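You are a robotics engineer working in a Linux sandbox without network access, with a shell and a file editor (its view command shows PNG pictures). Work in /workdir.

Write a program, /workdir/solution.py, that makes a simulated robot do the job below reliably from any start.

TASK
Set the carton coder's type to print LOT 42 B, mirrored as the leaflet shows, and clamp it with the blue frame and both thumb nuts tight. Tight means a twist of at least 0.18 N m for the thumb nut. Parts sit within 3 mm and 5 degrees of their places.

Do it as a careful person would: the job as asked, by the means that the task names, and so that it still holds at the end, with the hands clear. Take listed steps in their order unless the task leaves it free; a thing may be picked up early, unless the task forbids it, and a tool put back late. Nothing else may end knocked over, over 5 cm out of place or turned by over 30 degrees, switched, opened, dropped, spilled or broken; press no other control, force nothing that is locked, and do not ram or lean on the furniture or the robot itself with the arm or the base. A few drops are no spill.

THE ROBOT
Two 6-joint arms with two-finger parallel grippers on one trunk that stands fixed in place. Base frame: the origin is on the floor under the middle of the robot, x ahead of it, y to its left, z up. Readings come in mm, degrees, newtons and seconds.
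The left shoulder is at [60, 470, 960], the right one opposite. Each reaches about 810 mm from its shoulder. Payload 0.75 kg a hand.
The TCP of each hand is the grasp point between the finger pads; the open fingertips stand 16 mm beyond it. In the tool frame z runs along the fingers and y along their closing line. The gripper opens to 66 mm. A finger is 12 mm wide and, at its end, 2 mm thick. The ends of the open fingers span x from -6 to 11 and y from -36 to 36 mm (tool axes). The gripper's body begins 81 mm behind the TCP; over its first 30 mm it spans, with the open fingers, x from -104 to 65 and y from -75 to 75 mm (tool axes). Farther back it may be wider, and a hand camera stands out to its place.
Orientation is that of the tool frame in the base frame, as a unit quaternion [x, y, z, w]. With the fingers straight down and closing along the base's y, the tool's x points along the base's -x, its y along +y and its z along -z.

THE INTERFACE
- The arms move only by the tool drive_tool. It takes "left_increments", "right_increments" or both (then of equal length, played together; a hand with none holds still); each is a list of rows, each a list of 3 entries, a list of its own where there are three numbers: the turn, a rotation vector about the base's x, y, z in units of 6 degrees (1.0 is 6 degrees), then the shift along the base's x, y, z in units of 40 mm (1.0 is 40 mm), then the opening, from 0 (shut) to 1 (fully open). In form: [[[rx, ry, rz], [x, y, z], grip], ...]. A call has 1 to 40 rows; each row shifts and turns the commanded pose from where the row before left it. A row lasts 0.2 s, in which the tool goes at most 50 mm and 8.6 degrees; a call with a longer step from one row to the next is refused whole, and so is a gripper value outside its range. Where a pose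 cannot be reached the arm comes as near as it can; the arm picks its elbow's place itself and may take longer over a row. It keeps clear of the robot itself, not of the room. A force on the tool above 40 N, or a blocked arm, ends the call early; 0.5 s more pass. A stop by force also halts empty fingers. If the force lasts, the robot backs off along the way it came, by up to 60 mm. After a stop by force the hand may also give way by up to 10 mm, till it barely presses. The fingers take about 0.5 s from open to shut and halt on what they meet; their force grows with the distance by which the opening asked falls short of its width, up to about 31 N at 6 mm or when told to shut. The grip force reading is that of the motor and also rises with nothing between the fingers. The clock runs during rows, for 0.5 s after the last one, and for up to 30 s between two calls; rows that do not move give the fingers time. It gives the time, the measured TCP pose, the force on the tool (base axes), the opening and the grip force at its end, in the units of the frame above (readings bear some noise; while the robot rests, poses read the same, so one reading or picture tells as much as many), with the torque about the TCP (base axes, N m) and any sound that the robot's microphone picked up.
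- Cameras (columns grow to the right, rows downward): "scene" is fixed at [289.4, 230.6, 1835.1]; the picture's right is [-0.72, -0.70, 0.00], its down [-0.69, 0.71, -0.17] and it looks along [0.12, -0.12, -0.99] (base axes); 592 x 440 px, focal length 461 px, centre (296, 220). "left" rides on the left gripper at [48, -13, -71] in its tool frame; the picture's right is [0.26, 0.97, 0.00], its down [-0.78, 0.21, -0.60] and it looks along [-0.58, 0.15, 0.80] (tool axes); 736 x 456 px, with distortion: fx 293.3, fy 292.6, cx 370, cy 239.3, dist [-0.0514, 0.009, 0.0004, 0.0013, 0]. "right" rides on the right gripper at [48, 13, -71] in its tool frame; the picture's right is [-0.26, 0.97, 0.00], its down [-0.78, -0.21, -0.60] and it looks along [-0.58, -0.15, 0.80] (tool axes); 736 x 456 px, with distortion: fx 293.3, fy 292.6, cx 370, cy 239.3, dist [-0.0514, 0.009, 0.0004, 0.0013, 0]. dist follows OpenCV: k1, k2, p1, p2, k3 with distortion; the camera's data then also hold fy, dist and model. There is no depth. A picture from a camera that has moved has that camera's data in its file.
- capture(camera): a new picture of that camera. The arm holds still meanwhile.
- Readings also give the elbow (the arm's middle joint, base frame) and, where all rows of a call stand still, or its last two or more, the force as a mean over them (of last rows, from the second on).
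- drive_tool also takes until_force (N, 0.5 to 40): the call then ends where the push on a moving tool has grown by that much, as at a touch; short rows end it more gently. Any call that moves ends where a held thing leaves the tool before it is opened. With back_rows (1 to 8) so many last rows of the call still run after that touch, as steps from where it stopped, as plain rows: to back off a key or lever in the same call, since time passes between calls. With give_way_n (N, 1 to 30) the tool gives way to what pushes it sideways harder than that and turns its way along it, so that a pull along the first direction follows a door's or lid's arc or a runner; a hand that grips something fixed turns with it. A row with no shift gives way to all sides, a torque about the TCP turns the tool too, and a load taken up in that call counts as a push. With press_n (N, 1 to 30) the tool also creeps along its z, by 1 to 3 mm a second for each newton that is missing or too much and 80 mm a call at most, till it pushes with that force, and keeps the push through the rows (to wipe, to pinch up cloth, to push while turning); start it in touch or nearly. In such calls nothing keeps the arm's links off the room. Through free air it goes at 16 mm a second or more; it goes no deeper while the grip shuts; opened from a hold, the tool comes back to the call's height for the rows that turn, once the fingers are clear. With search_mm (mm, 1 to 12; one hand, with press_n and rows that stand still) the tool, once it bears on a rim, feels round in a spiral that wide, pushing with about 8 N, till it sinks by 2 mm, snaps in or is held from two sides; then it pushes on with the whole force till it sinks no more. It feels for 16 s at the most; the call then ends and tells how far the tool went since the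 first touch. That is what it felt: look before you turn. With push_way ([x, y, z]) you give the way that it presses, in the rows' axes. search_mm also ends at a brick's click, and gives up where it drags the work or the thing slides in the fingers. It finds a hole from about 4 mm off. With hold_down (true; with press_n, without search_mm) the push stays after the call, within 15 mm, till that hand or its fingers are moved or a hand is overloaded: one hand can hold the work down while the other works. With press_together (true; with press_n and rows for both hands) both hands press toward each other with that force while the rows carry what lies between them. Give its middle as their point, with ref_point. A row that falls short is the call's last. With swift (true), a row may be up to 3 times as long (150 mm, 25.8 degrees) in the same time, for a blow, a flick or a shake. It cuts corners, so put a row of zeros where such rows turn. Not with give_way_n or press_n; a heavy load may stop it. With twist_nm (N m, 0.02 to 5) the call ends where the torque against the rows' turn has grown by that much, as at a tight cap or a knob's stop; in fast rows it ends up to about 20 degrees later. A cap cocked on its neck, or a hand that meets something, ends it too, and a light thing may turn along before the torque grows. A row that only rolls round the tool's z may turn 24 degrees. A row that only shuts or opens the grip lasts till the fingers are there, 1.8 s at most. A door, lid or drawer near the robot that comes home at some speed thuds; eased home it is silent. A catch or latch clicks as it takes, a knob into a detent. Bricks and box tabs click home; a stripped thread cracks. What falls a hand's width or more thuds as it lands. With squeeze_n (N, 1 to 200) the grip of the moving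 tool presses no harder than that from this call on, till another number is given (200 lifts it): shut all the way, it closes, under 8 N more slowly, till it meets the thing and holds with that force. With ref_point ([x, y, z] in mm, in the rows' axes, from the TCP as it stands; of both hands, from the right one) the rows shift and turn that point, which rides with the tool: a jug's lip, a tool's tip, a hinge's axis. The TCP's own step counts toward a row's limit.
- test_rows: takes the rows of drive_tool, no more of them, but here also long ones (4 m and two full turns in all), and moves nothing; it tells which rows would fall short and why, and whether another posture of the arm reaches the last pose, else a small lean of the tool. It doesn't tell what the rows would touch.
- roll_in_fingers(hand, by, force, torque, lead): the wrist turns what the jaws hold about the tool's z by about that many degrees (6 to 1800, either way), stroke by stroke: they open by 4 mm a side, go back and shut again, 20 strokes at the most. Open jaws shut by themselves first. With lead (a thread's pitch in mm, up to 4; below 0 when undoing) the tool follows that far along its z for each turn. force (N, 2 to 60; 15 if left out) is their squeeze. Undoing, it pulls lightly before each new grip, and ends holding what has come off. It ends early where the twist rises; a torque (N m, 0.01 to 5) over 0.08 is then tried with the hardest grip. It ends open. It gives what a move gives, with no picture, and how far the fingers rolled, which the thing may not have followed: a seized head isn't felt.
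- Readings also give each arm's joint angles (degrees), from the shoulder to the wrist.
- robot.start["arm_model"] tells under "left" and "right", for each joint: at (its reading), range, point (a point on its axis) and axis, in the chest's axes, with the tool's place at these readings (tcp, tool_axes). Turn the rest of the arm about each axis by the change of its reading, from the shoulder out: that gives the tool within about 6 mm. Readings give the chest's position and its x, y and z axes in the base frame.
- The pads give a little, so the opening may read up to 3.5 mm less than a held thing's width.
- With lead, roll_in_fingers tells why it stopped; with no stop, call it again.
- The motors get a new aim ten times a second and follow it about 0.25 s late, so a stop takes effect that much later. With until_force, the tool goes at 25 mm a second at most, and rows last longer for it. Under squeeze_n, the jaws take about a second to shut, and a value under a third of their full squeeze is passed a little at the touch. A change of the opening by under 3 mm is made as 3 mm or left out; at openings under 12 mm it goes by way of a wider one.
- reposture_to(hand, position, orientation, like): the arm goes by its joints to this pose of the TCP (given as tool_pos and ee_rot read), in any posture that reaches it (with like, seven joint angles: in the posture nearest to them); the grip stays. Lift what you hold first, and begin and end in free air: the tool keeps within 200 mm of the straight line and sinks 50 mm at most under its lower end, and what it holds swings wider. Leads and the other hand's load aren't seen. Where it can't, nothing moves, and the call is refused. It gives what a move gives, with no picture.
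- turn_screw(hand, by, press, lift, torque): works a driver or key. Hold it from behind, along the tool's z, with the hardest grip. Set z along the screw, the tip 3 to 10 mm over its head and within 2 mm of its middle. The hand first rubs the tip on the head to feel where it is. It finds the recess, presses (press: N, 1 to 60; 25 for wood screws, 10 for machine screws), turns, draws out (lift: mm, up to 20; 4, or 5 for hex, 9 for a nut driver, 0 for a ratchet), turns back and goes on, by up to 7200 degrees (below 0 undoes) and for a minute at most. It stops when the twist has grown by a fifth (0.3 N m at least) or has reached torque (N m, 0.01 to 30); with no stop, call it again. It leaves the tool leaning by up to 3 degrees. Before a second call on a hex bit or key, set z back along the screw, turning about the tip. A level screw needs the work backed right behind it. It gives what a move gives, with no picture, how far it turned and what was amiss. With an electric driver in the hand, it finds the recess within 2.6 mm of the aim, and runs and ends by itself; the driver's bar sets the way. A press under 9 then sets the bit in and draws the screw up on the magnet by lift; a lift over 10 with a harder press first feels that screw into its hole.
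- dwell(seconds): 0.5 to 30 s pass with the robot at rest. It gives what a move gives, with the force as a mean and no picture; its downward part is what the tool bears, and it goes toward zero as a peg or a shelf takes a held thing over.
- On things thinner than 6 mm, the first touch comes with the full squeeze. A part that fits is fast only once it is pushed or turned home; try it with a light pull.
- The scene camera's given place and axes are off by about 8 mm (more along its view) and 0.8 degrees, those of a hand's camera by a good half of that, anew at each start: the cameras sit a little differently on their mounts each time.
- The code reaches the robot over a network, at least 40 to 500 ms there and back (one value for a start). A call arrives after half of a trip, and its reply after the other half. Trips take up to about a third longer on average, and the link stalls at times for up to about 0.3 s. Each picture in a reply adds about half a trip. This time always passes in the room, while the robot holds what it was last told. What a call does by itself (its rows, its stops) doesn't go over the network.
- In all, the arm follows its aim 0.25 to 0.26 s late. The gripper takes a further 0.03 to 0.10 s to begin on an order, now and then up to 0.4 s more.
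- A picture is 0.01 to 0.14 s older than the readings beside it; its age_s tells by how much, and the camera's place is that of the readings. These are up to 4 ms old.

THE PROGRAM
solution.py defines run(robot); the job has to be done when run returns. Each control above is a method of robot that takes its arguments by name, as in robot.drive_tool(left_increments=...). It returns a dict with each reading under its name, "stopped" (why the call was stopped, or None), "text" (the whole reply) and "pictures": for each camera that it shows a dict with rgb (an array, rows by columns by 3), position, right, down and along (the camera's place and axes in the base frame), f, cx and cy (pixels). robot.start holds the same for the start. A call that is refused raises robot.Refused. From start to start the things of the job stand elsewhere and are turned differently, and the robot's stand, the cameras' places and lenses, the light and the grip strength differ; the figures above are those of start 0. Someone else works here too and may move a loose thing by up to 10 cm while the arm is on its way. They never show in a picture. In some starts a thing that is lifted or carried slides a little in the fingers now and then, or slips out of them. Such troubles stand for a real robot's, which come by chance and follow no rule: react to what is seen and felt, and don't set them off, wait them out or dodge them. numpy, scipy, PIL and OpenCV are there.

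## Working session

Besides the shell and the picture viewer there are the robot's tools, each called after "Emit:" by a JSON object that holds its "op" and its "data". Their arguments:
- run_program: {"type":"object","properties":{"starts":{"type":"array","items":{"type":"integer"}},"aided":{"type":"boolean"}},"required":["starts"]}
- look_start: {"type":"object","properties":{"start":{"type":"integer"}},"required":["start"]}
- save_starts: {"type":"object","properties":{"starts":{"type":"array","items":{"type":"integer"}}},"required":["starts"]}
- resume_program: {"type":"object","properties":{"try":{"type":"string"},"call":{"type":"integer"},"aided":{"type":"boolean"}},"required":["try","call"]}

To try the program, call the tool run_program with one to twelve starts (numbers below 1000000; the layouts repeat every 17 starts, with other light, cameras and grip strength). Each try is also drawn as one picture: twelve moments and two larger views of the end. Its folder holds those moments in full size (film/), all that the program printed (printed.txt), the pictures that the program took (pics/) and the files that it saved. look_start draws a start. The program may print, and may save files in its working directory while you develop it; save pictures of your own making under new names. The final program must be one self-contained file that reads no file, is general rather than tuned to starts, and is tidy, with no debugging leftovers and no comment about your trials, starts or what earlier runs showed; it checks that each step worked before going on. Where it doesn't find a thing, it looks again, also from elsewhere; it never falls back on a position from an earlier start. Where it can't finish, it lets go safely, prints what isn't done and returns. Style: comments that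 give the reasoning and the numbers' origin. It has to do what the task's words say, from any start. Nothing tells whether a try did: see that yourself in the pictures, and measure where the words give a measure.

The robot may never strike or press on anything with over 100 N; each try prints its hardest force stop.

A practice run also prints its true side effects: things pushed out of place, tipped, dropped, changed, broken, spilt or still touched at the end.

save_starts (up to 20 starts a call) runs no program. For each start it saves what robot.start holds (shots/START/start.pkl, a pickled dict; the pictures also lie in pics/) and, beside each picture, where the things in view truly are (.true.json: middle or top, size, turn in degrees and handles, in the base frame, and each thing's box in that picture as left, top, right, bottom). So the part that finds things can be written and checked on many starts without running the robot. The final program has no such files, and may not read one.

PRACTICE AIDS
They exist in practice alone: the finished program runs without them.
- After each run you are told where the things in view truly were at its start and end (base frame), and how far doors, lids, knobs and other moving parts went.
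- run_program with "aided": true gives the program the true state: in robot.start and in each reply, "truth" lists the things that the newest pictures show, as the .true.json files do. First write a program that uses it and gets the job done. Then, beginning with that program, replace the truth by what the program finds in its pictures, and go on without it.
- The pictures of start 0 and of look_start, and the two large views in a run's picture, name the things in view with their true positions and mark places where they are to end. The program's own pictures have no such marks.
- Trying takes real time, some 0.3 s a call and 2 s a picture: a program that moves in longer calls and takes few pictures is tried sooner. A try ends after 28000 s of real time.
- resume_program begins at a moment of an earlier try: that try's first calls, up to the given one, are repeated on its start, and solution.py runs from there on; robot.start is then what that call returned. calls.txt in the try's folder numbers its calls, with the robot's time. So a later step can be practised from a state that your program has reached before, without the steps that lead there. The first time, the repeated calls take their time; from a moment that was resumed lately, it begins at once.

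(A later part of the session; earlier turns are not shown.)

View /workdir/tmp/a.png

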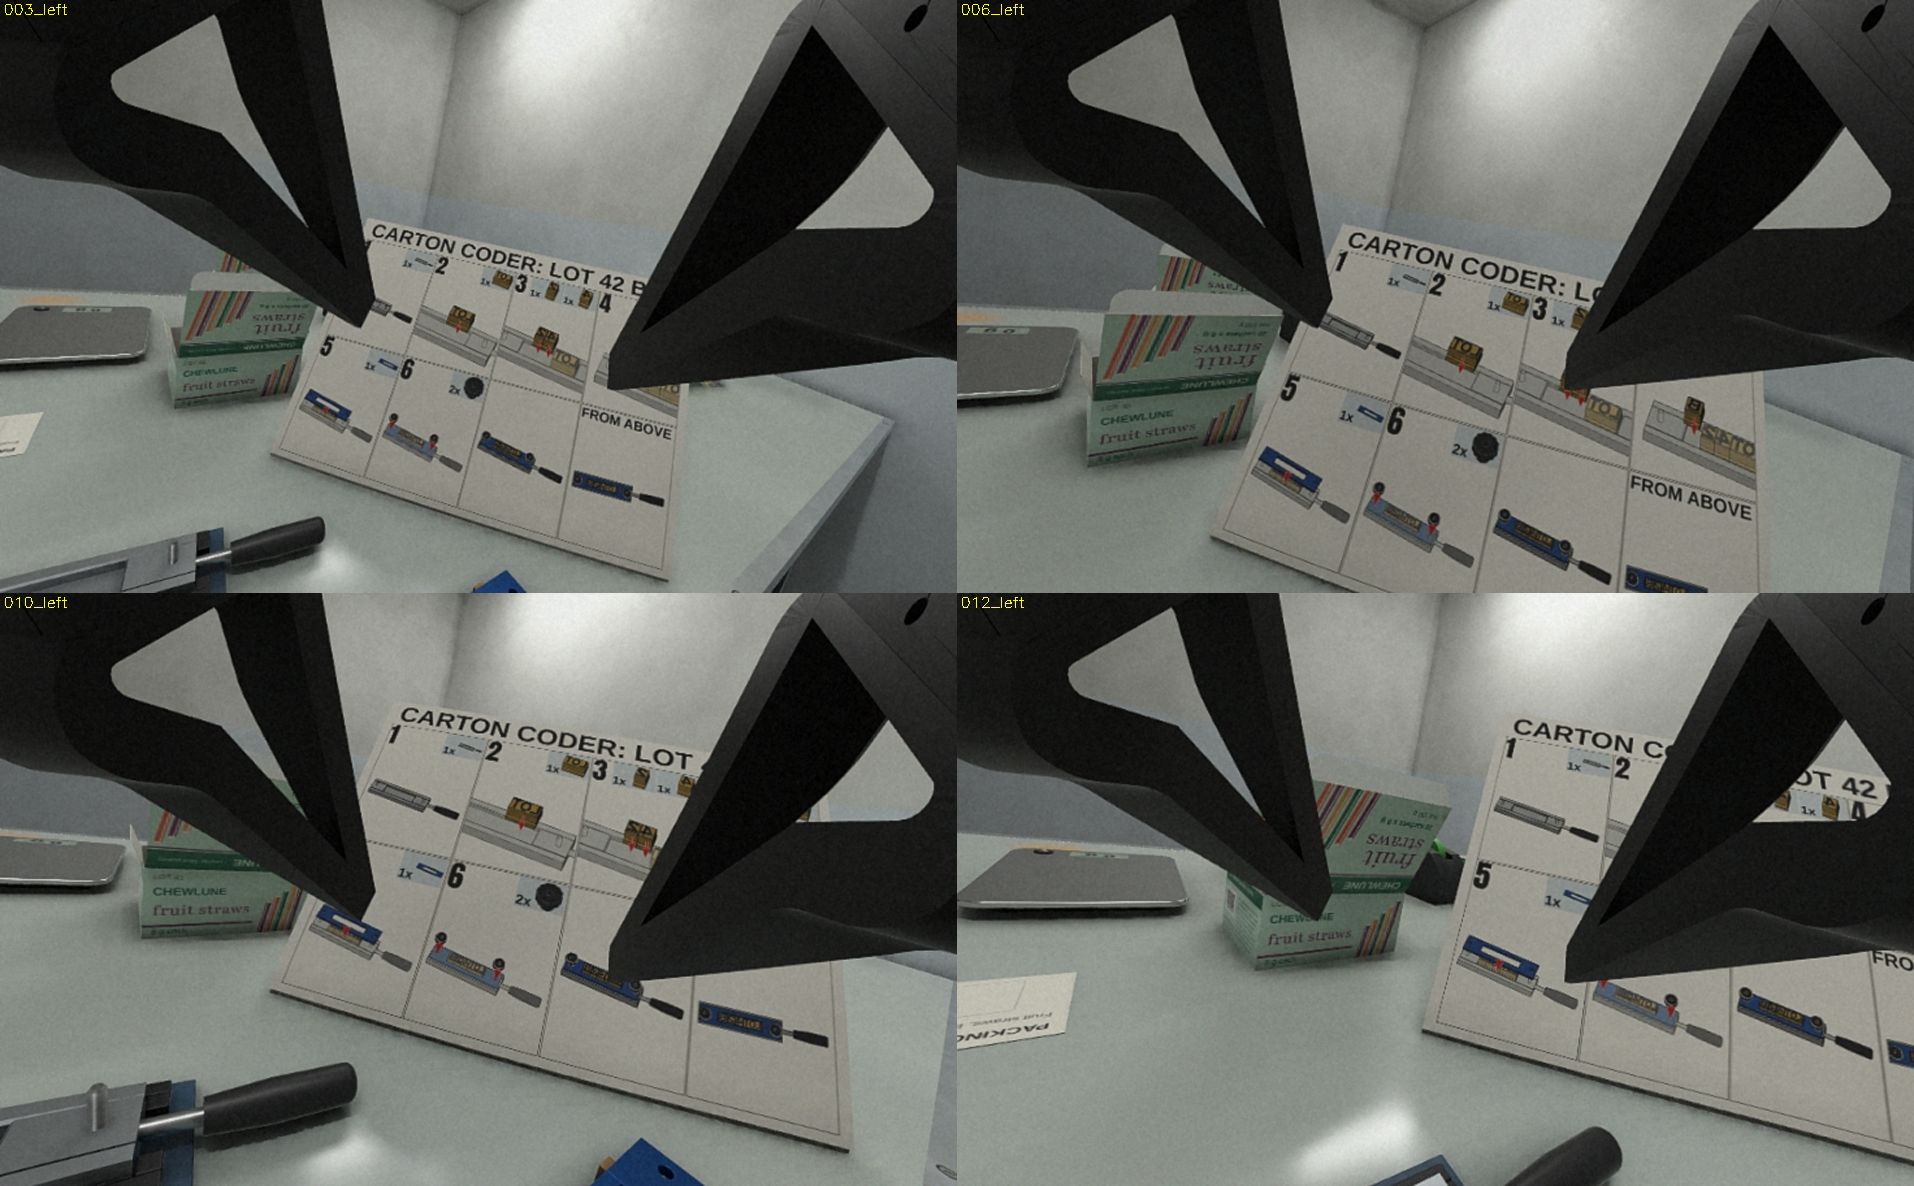

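View /workdir/tmp/b.png

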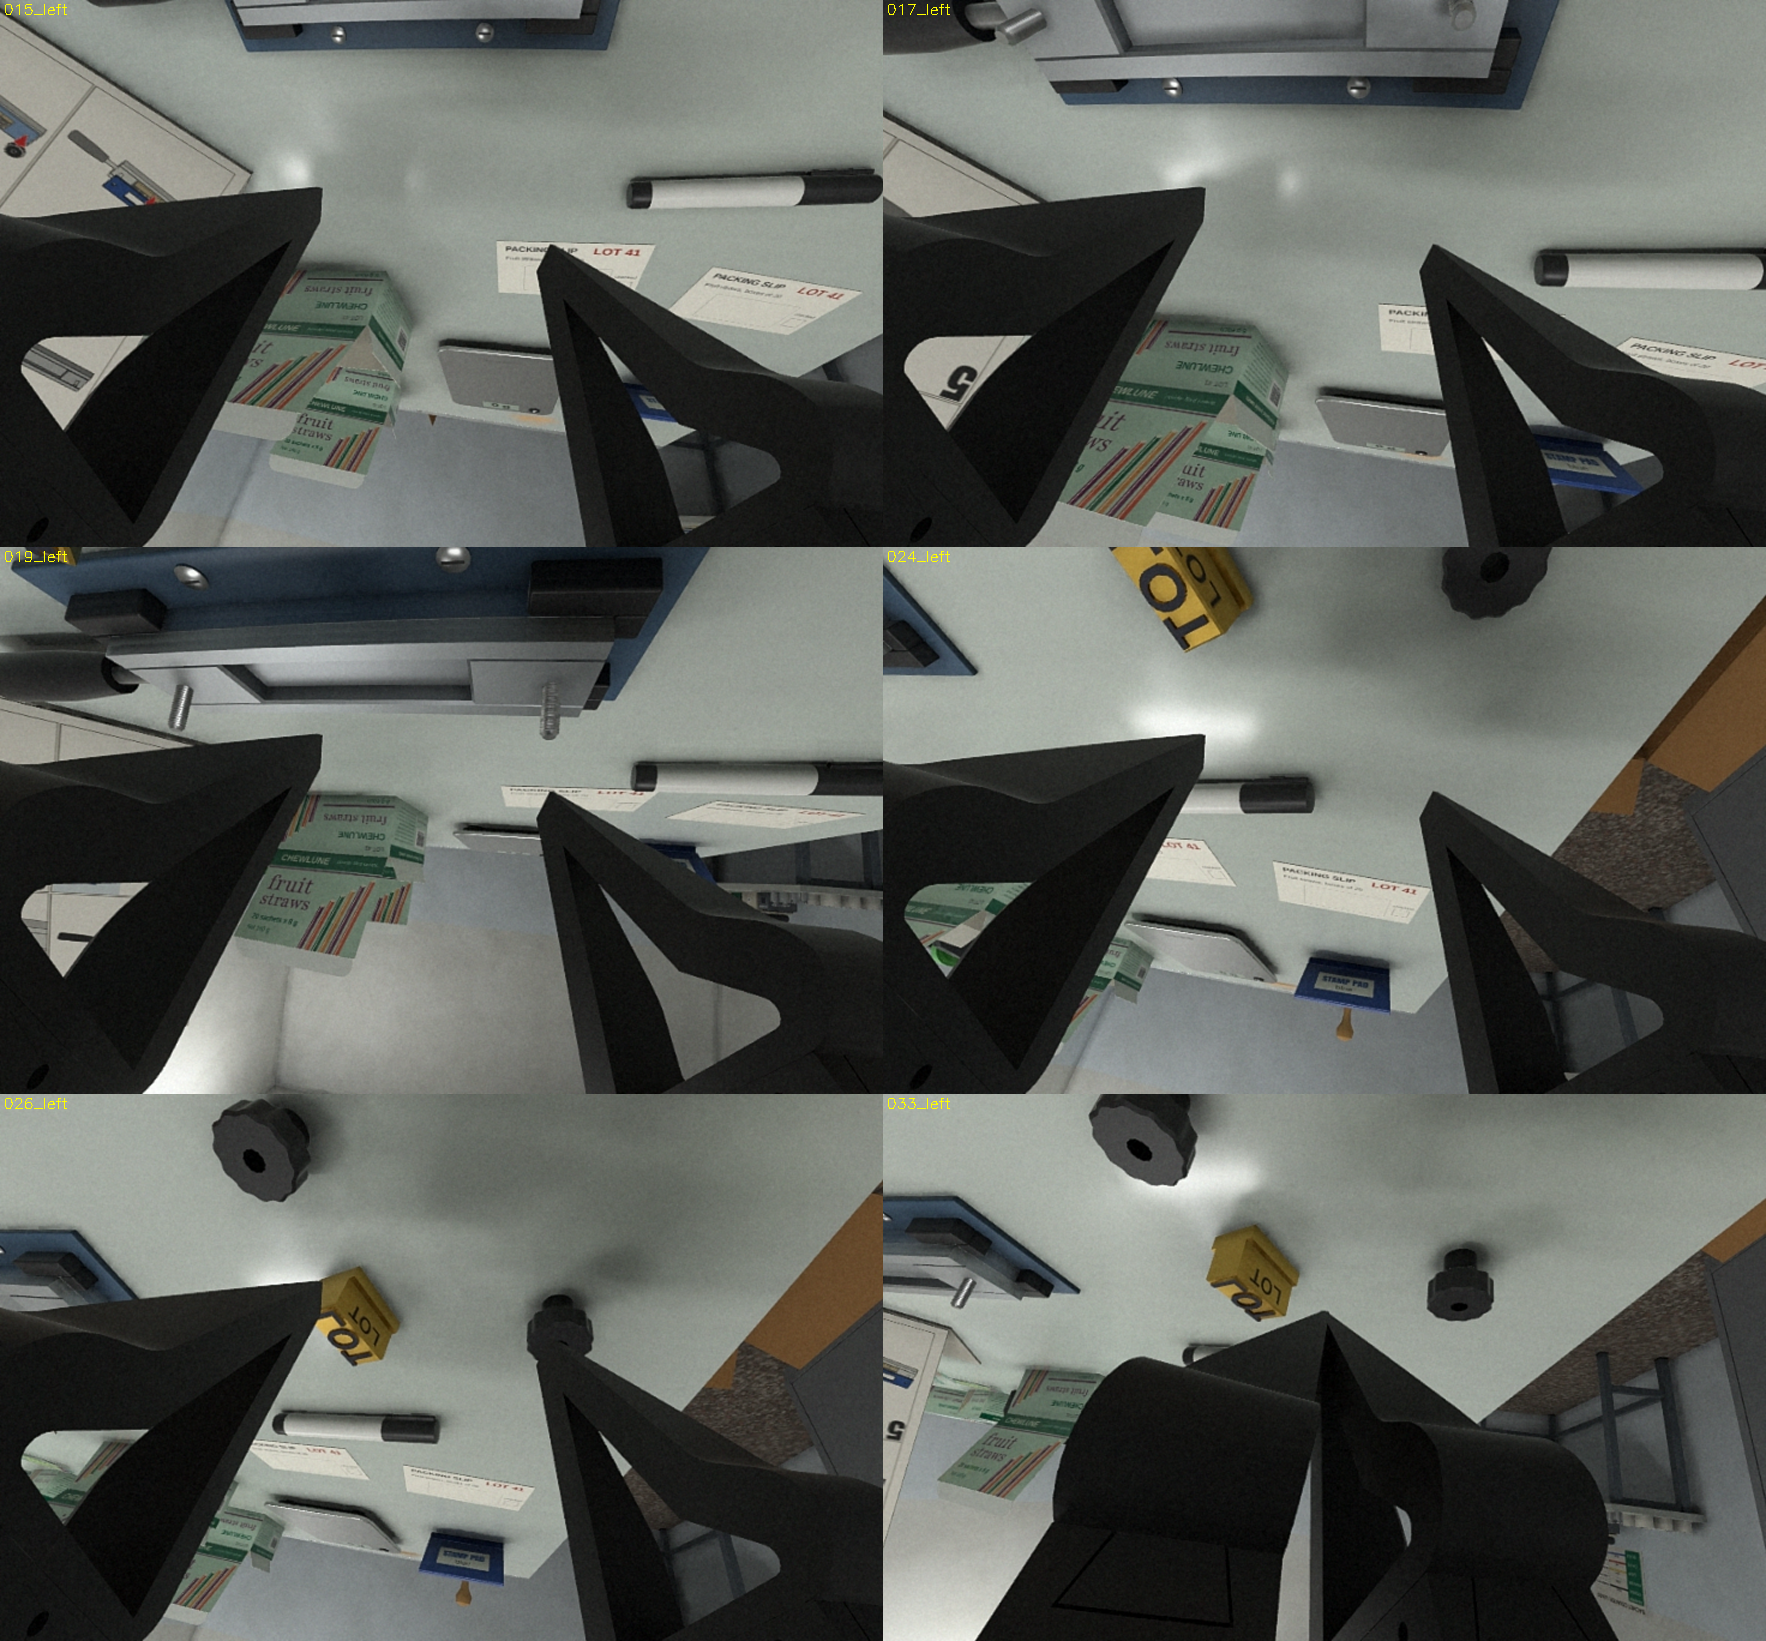

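```bash
cd /workdir; mkdir -p dev; cat > dev/kin.py <<'E'
import numpy as np, pickle, time
from scipy.spatial.transform import Rotation as Rot
DOWN=np.diag([-1.,1,-1])
def Rx(a): return Rot.from_euler('x',a,degrees=True).as_matrix()
def Rz(a): return Rot.from_euler('z',a,degrees=True).as_matrix()
def Ry(a): return Rot.from_euler('y',a,degrees=True).as_matrix()
def T(R=np.eye(3),p=(0,0,0)):
    M=np.eye(4);M[:3,:3]=R;M[:3,3]=p;return M
def rv(R): return np.degrees(Rot.from_matrix(R).as_rotvec())
SH={'left':np.array([60,470,959.9]),'right':np.array([60,-470,959.9])}
L1=np.hypot(300,60);A1=np.degrees(np.arctan2(60,300));L2=300.;L3=199.75
# own joints: azimuth, shoulder, elbow, roll, pitch, spin (right-handed about the outward axes)
def fk(n,q):
    R=Rz(q[0]);p=SH[n]+R@Ry(q[1]+A1)@[0,0,L1]
    R=R@Ry(q[1]+q[2]);p=p+R@[0,0,L2]
    R=R@Rz(q[3])@Ry(q[4])@Rz(q[5])
    return T(R,p+R@[0,0,L3])
def ik(n,M,flip=False):
    w=M[:3,3]-L3*M[:3,2]-SH[n]
    d=np.linalg.norm(w);c=(d*d-L1*L1-L2*L2)/(2*L1*L2)
    if abs(c)>1: return None
    e=np.arccos(c)
    a=np.arctan2(np.hypot(w[0],w[1]),w[2])-np.arctan2(L2*np.sin(e),L1+L2*np.cos(e))
    q=[np.degrees(np.arctan2(w[1],w[0])),np.degrees(a)-A1,np.degrees(e)+A1]
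    W=(Rz(q[0])@Ry(q[1]+q[2])).T@M[:3,:3]
    s=-1 if flip else 1
    return np.r_[q,np.degrees([np.arctan2(s*W[1,2],s*W[0,2]),s*np.arccos(W[2,2]),np.arctan2(s*W[2,1],-s*W[2,0])])]
def pose(r,n): return T(Rot.from_quat(r[n+'_ee_rot']).as_matrix(),r[n+'_tool_pos'])
def ori(az,tilt):
    "tool x at azimuth az; tilt>0 leans the fingers toward tool x (camera on top)"
    return Rz(az+180)@DOWN@Ry(tilt)
LOG=[]
class Arm:
    def __init__(s,robot,name):
        s.r=robot;s.n=name;s.last=robot.start
        s.c=s.M.copy();s.g=1.0
    @property
    def M(s): return pose(s.last,s.n)
    def go(s,p,R,g=None,v=40,w=8,extra=0,**k):
        if g is not None: s.g=g
        p=np.array(p,float)
        q=ik(s.n,T(R,p))
        if q is None or q[2]<20 or abs(q[5])>174: print('SKIP',p,q);return False
        d=p-s.c[:3,3]; r=rv(R@s.c[:3,:3].T)
        n=max(1,int(np.ceil(max(np.linalg.norm(d)/v,np.linalg.norm(r)/w))))
        rows=[[list(r/n/6),list(d/n/40),s.g]]*n+[[[0,0,0],[0,0,0],s.g]]*extra
        return s.send(rows,T(R,p),**k)
    def goj(s,p,R,g=None,**k):
        if g is not None: s.g=g
        q=ik(s.n,T(R,p));q0=ik(s.n,s.c)
        if q is None or q[2]<20 or abs(q[5])>174: print('SKIP',p,q);return False
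        for n in range(1,200):
            Ms=[s.c]+[fk(s.n,q0+(q-q0)*(i+1)/n) for i in range(n)]
            rows=[[list(rv(b[:3,:3]@a[:3,:3].T)/6),list((b[:3,3]-a[:3,3])/40),s.g] for a,b in zip(Ms,Ms[1:])]
            if all(np.linalg.norm(r[0])<1.4 and np.linalg.norm(r[1])<1.1 for r in rows): break
        for i in range(0,n,40): s.send(rows[i:i+40],Ms[min(n,i+40)],**k)
        return True
    def send(s,rows,M,**k):
        s.last=s.r.drive_tool(**{s.n+'_increments':rows},**k)
        s.c=M
        LOG.append(('go',s.n,M.copy(),{a:b for a,b in s.last.items() if a not in('pictures',)}))
        ex=[l for l in s.last['text'].split('\n') if not l.startswith(('left_','right_','chest','time','left joints','right joints'))]
        print(s.n,'go',M[:3,3].round(1),'err',(s.M-M)[:3,3].round(1),rv(s.M[:3,:3]@M[:3,:3].T).round(1),s.last['stopped'],s.last[s.n+'_ft_force'],s.last[s.n+'_grip_width'],s.last[s.n+'_joint angles'],ex)
        return True
    def cap(s,cam=None):
        c=s.r.capture(camera=cam or s.n)
        LOG.append(('cap',cam or s.n,c,s.last))
        return c
def save(): pickle.dump(LOG,open('log.pkl','wb'))
E
python3 -c "
import sys;sys.path.insert(0,'dev')
from kin import *
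for s in range(4):
  st=pickle.load(open(f'shots/{s}/start.pkl','rb'))
  for n in ['left','right']: print(ik(n,pose(st,n)).round(2),st['arm_model'][n]['at'])
"
cat > solution.py <<'E'
import sys;sys.path.insert(0,'/workdir/dev')
from kin import *
def run(robot):
    L=Arm(robot,'left');R=Arm(robot,'right')
    # start 3: holder (482,-179) yaw -98; leaflet (487,-500) yaw -143
    R.goj([330,-300,1030],DOWN)
    R.goj([330,-300,950],ori(127,-25))
    n=np.array([np.cos(np.radians(127)),np.sin(np.radians(127)),0]);u=np.array([np.cos(np.radians(-143)),np.sin(np.radians(-143)),0]);c=np.array([487,-500,0.])
    for a,d,z in [(150,110,860),(150,100,835),(50,110,850),(-50,110,850),(-150,110,850),(-50,110,950),(-50,60,955),(50,60,955),(150,60,955),(100,130,955)]:
        if R.go(c+a*u+d*n+[0,0,z],ori(127,-15)): R.cap()
    R.goj([400,-200,950],DOWN)
    h=np.array([489,-131,0.])
    for az,t,off in [(180,0,(0,0,900)),(180,0,(20,0,840)),(180,0,(20,60,820)),(180,0,(20,-60,820)),(180,-25,(-10,0,830)),(180,20,(-20,0,830)),(130,10,(0,0,840)),(82,0,(0,0,850)),(82,30,(0,0,850)),(82,30,(0,30,820)),(82,-20,(0,20,840)),(82,0,(0,0,900)),(-130,0,(0,0,880)),(-98,0,(0,0,840)),(-98,0,(0,50,820)),(-50,0,(0,0,840)),(0,0,(0,0,840)),(0,30,(0,0,840)),(0,30,(0,0,900))]:
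        if R.goj(h+off,ori(az,t)): R.cap()
    R.goj([318,-279,900],DOWN)
    for az,t,off in [(180,0,(0,0,840)),(180,25,(0,0,830)),(180,-15,(0,0,810)),(90,0,(0,0,840)),(90,20,(0,0,830))]:
        if R.goj(np.array([318,-279,0])+off,ori(az,t)): R.cap()
    # friction test
    p=np.array([500,-60,850.]);Ro=ori(82,25)
    R.goj(p+[-50,-50,40],Ro);R.goj(p,Ro)
    for ax in range(3):
        for d in [3,6,9,10,11,12,13,10,7,4,1,-2,-5,-6,-7,-8,-9,0]:
            R.go(p+np.eye(3)[ax]*d,Ro)
    for ax in range(3):
        for d in [1,2,3,2,1,0,-1,-2,-3,0]:
            R.go(p,Ro@Rot.from_rotvec(np.radians(np.eye(3)[ax]*d)).as_matrix())
    for g in [0.8,0.6,0.4,0.2,0,1]:
        R.go([400,-200,950],DOWN,g=g,extra=3);R.cap()
    L.goj([400,300,1000],DOWN)
    for g in [0.8,0.6,0.4,0.2,0,1]:
        L.go([450,200,950],DOWN,g=g,extra=3);L.cap()
    # left camera looks at the right hand
    L.goj([400,100,950],ori(90,-50))
    for az in [180,135,90,225,270]:
        R.goj([400,-100,900],ori(az,0));R.cap('left')
    save()
E
```

```text
[-5.041e+01  8.850e+00  8.297e+01  4.000e-02  8.949e+01 -5.018e+01] [50.38, 8.91, 0.0, 82.91, -0.01, 89.49, 50.17]
[6.019e+01 1.362e+01 7.138e+01 2.000e-02 9.634e+01 5.985e+01] [60.17, 13.73, 0.0, 71.23, 0.05, 96.37, 59.8]
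[-43.08  18.31  83.95  -0.12  79.03 -42.82] [43.09, 18.42, 0.0, 83.82, 0.12, 79.12, 42.73]
[ 5.014e+01  5.880e+00  8.450e+01 -5.000e-02  9.093e+01  4.992e+01] [50.12, 5.95, 0.0, 84.41, 0.0, 90.88, 49.8]
[-55.83  35.13  50.81  -0.11  95.52 -55.38] [55.84, 35.23, 0.0, 50.69, 0.09, 95.58, 55.43]
[4.056e+01 7.670e+00 8.744e+01 7.000e-02 8.604e+01 4.033e+01] [40.6, 7.8, 0.0, 87.3, 0.03, 86.08, 40.33]
[ 30.42   4.53 104.81   0.11  72.19  30.16] [-30.42, 4.62, 0.0, 104.7, -0.09, 72.25, -30.28]
[ 1.788e+01  1.070e+01  8.090e+01 -8.000e-02  8.964e+01  1.789e+01] [17.86, 10.83, 0.0, 80.77, -0.08, 89.68, 17.78]
```

Emit:
{"op": "run_program", "data": {"starts": [3], "aided": true}}

```text
start 3: the program ran to its end; ended at 172 s after 192 calls; force stops 0; side effects: none; picture: runs/004_start3/film.png
truly, at the start (base frame, mm): letter b type block middle [458.0, 53.0, 764.0], turned 38.0 degrees; figure two type block middle [547.0, 26.0, 764.0], turned -71.0 degrees; figure four type block middle [563.0, 80.0, 764.0], turned -143.0 degrees; word lot type block middle [434.0, 210.0, 764.0], turned 150.0 degrees; clamp frame middle [318.0, -279.0, 765.0], turned -91.0 degrees; thumb nut middle [465.0, 105.0, 762.0], turned 141.0 degrees; thumb nut middle [406.0, -188.0, 762.0], turned -30.0 degrees; leaflet middle [487.0, -500.0, 883.0], turned -143.0 degrees; rear open box tuck flap middle [684.0, -295.0, 922.0], turned to 62.0 degrees (shut 10.0, open 80.0); rear open box lid middle [703.0, -295.0, 866.0], turned to 115.0 degrees (shut 0.0, open 115.0); frame rest middle [318.0, -279.0, 756.0], turned -91.0 degrees; type holder middle [482.0, -179.0, 772.0], turned -98.0 degrees; figure seven type block middle [358.0, -92.0, 772.0], turned -98.0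 degrees; rear open box left dust flap middle [777.0, -371.0, 828.0], turned to 112.0 degrees (shut 0.0, open 150.0); rear open box right dust flap middle [776.0, -218.0, 828.0], turned to 112.0 degrees (shut 0.0, open 150.0); empty sweet box middle [780.0, -295.0, 783.0], turned 90.0 degrees
truly, at the end (base frame, mm): letter b type block middle [458.0, 53.0, 764.0], turned 38.0 degrees; figure two type block middle [547.0, 26.0, 764.0], turned -71.0 degrees; figure four type block middle [563.0, 80.0, 764.0], turned -143.0 degrees; word lot type block middle [434.0, 210.0, 764.0], turned 150.0 degrees; clamp frame middle [318.0, -279.0, 765.0], turned -91.0 degrees; thumb nut middle [465.0, 105.0, 762.0], turned 141.0 degrees; thumb nut middle [406.0, -188.0, 762.0], turned -30.0 degrees; figure seven type block middle [358.0, -92.0, 772.0], turned -98.0 degrees; figure one type block middle [370.0, -2.0, 772.0], turned -98.0 degrees; type holder middle [481.0, -179.0, 774.0], turned -98.0 degrees; letter a type block middle [386.0, 112.0, 772.0], turned -98.0 degrees; type board middle [372.0, 13.0, 754.0], turned -98.0 degrees; frame rest middle [318.0, -279.0, 756.0], turned -91.0 degrees; marker cap middle [630.0, 103.0, 758.0], turned 0.0 degrees; marker pen middle [631.0, 51.0, 759.0], turned 0.0 degrees; rear open box tuck flap middle [684.0, -295.0, 922.0], turned to 62.0 degrees (shut 10.0, open 80.0)
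truly, parts that move: rear open box tuck flap turns from 10 (shut) to 80 (open) degrees: 62 at the start, 62 to 62 on the way, 62 at the end; rear open box lid turns from 0 (shut) to 115 (open) degrees: 115 at the start, 115 to 115 on the way, 115 at the end; rear open box left dust flap turns from 0 (shut) to 150 (open) degrees: 112 at the start, 112 to 112 on the way, 112 at the end; rear open box right dust flap turns from 0 (shut) to 150 (open) degrees: 112 at the start, 112 to 112 on the way, 112 at the end
0.0, 88.9, -0.3, 74.4, 39.1] []
right go [ 400. -200.  950.] err [-0.4 -3.  -5.2] [-0.7  0.3 -0.3] None [3.3, 2.0, 0.1] 40.0 [38.3, 17.4, 0.0, 88.9, -0.3, 74.4, 38.6] []
right go [ 400. -200.  950.] err [-0.4 -3.  -5.2] [-0.7  0.3 -0.3] None [3.4, 2.8, -0.3] 25.9 [38.3, 17.4, 0.0, 88.9, -0.3, 74.4, 38.6] []
right go [ 400. -200.  950.] err [-0.4 -3.  -5.2] [-0.7  0.3 -0.3] None [4.0, 3.4, 0.1] 13.0 [38.3, 17.4, 0.0, 88.9, -0.3, 74.4, 38.6] []
right go [ 400. -200.  950.] err [-0.4 -3.  -5.1] [-0.7  0.3 -0.2] None [4.1, 3.2, -2.1] 0.0 [38.3, 17.4, 0.0, 88.9, -0.3, 74.4, 38.6] []
right go [ 400. -200.  950.] err [-0.4 -3.2 -5.1] [-0.7  0.3 -0.2] None [1.5, 0.8, 0.3] 65.8 [38.3, 17.4, 0.0, 88.9, -0.3, 74.5, 38.6] []
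left go [ 400.  300. 1000.] err [-0.2  3.2 -0.3] [ 1.1  0.3 -0.1] None [-7.7, 3.0, -2.7] 65.9 [26.6, 5.1, 0.0, 95.3, -0.8, 80.3, 26.6] []
left go [450. 200. 950.] err [-0.3  5.  -2.1] [ 1.4  0.  -0.1] None [-8.5, 6.5, -2.8] 53.0 [34.7, 24.9, 0.0, 76.6, -1.1, 79.4, 34.8] []
left go [450. 200. 950.] err [-0.1  4.8 -2.1] [ 1.4  0.  -0.1] None [-4.6, 3.4, -1.0] 40.0 [34.7, 24.9, 0.0, 76.6, -1.1, 79.3, 34.8] []
left go [450. 200. 950.] err [-0.4  4.7 -2.2] [1.5 0.3 0. ] None [-8.3, 6.1, -2.0] 25.9 [34.7, 25.1, 0.0, 76.3, -1.0, 79.7, 34.8] []
left go [450. 200. 950.] err [-0.4  4.6 -2.2] [1.5 0.3 0. ] None [-7.5, 5.8, -1.8] 13.0 [34.7, 25.1, 0.0, 76.3, -1.0, 79.7, 34.8] []
left go [450. 200. 950.] err [-0.2  4.5 -2.2] [1.4 0.2 0. ] None [-4.7, 3.2, -1.0] 0.0 [34.7, 25.1, 0.0, 76.3, -1.0, 79.7, 34.8] []
left go [450. 200. 950.] err [ 0.4  4.  -2.4] [1.3 0.1 0. ] None [-3.3, 2.3, 0.0] 65.8 [34.7, 25.1, 0.0, 76.3, -1.0, 79.5, 34.8] []
left go [400. 100. 950.] err [ 0.4  0.6 -9.4] [0.2 1.3 0. ] None [7.9, -5.1, -2.3] 65.8 [32.3, 18.2, 0.0, 103.3, 62.2, 47.6, -97.1] []
right go [ 400. -100.  900.] err [-1.6 -4.3 -0.4] [-0.5 -0.1  0.3] None [-6.9, -8.8, -1.0] 65.8 [47.4, 32.3, 0.0, 73.6, -0.4, 74.4, 47.0] []
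right go [ 400. -100.  900.] err [-0.1 -6.1  0.3] [-1.7 -0.   0.2] None [-6.3, -7.3, -0.8] 65.8 [47.4, 32.9, 0.0, 72.5, -1.1, 75.8, 92.3] []
right go [ 400. -100.  900.] err [-0.2 -5.7  0.3] [-2.3  0.6  0.2] None [-5.8, -6.5, -0.3] 65.8 [47.5, 33.6, 0.0, 71.3, -1.2, 77.3, 137.6] []
right go [ 400. -100.  900.] err [-3.3 -1.1 -8.9] [-0.5  0.8  0. ] None [8.1, 8.6, -0.7] 65.8 [47.5, 33.5, 0.0, 73.2, 0.3, 74.2, 2.4] []
right go [ 400. -100.  900.] err [-5.6 -2.8 -7.1] [-0.6  2.   0.2] None [-2.7, -1.6, -1.2] 65.8 [47.2, 33.6, 0.0, 72.8, 1.1, 75.5, -43.2] []
```

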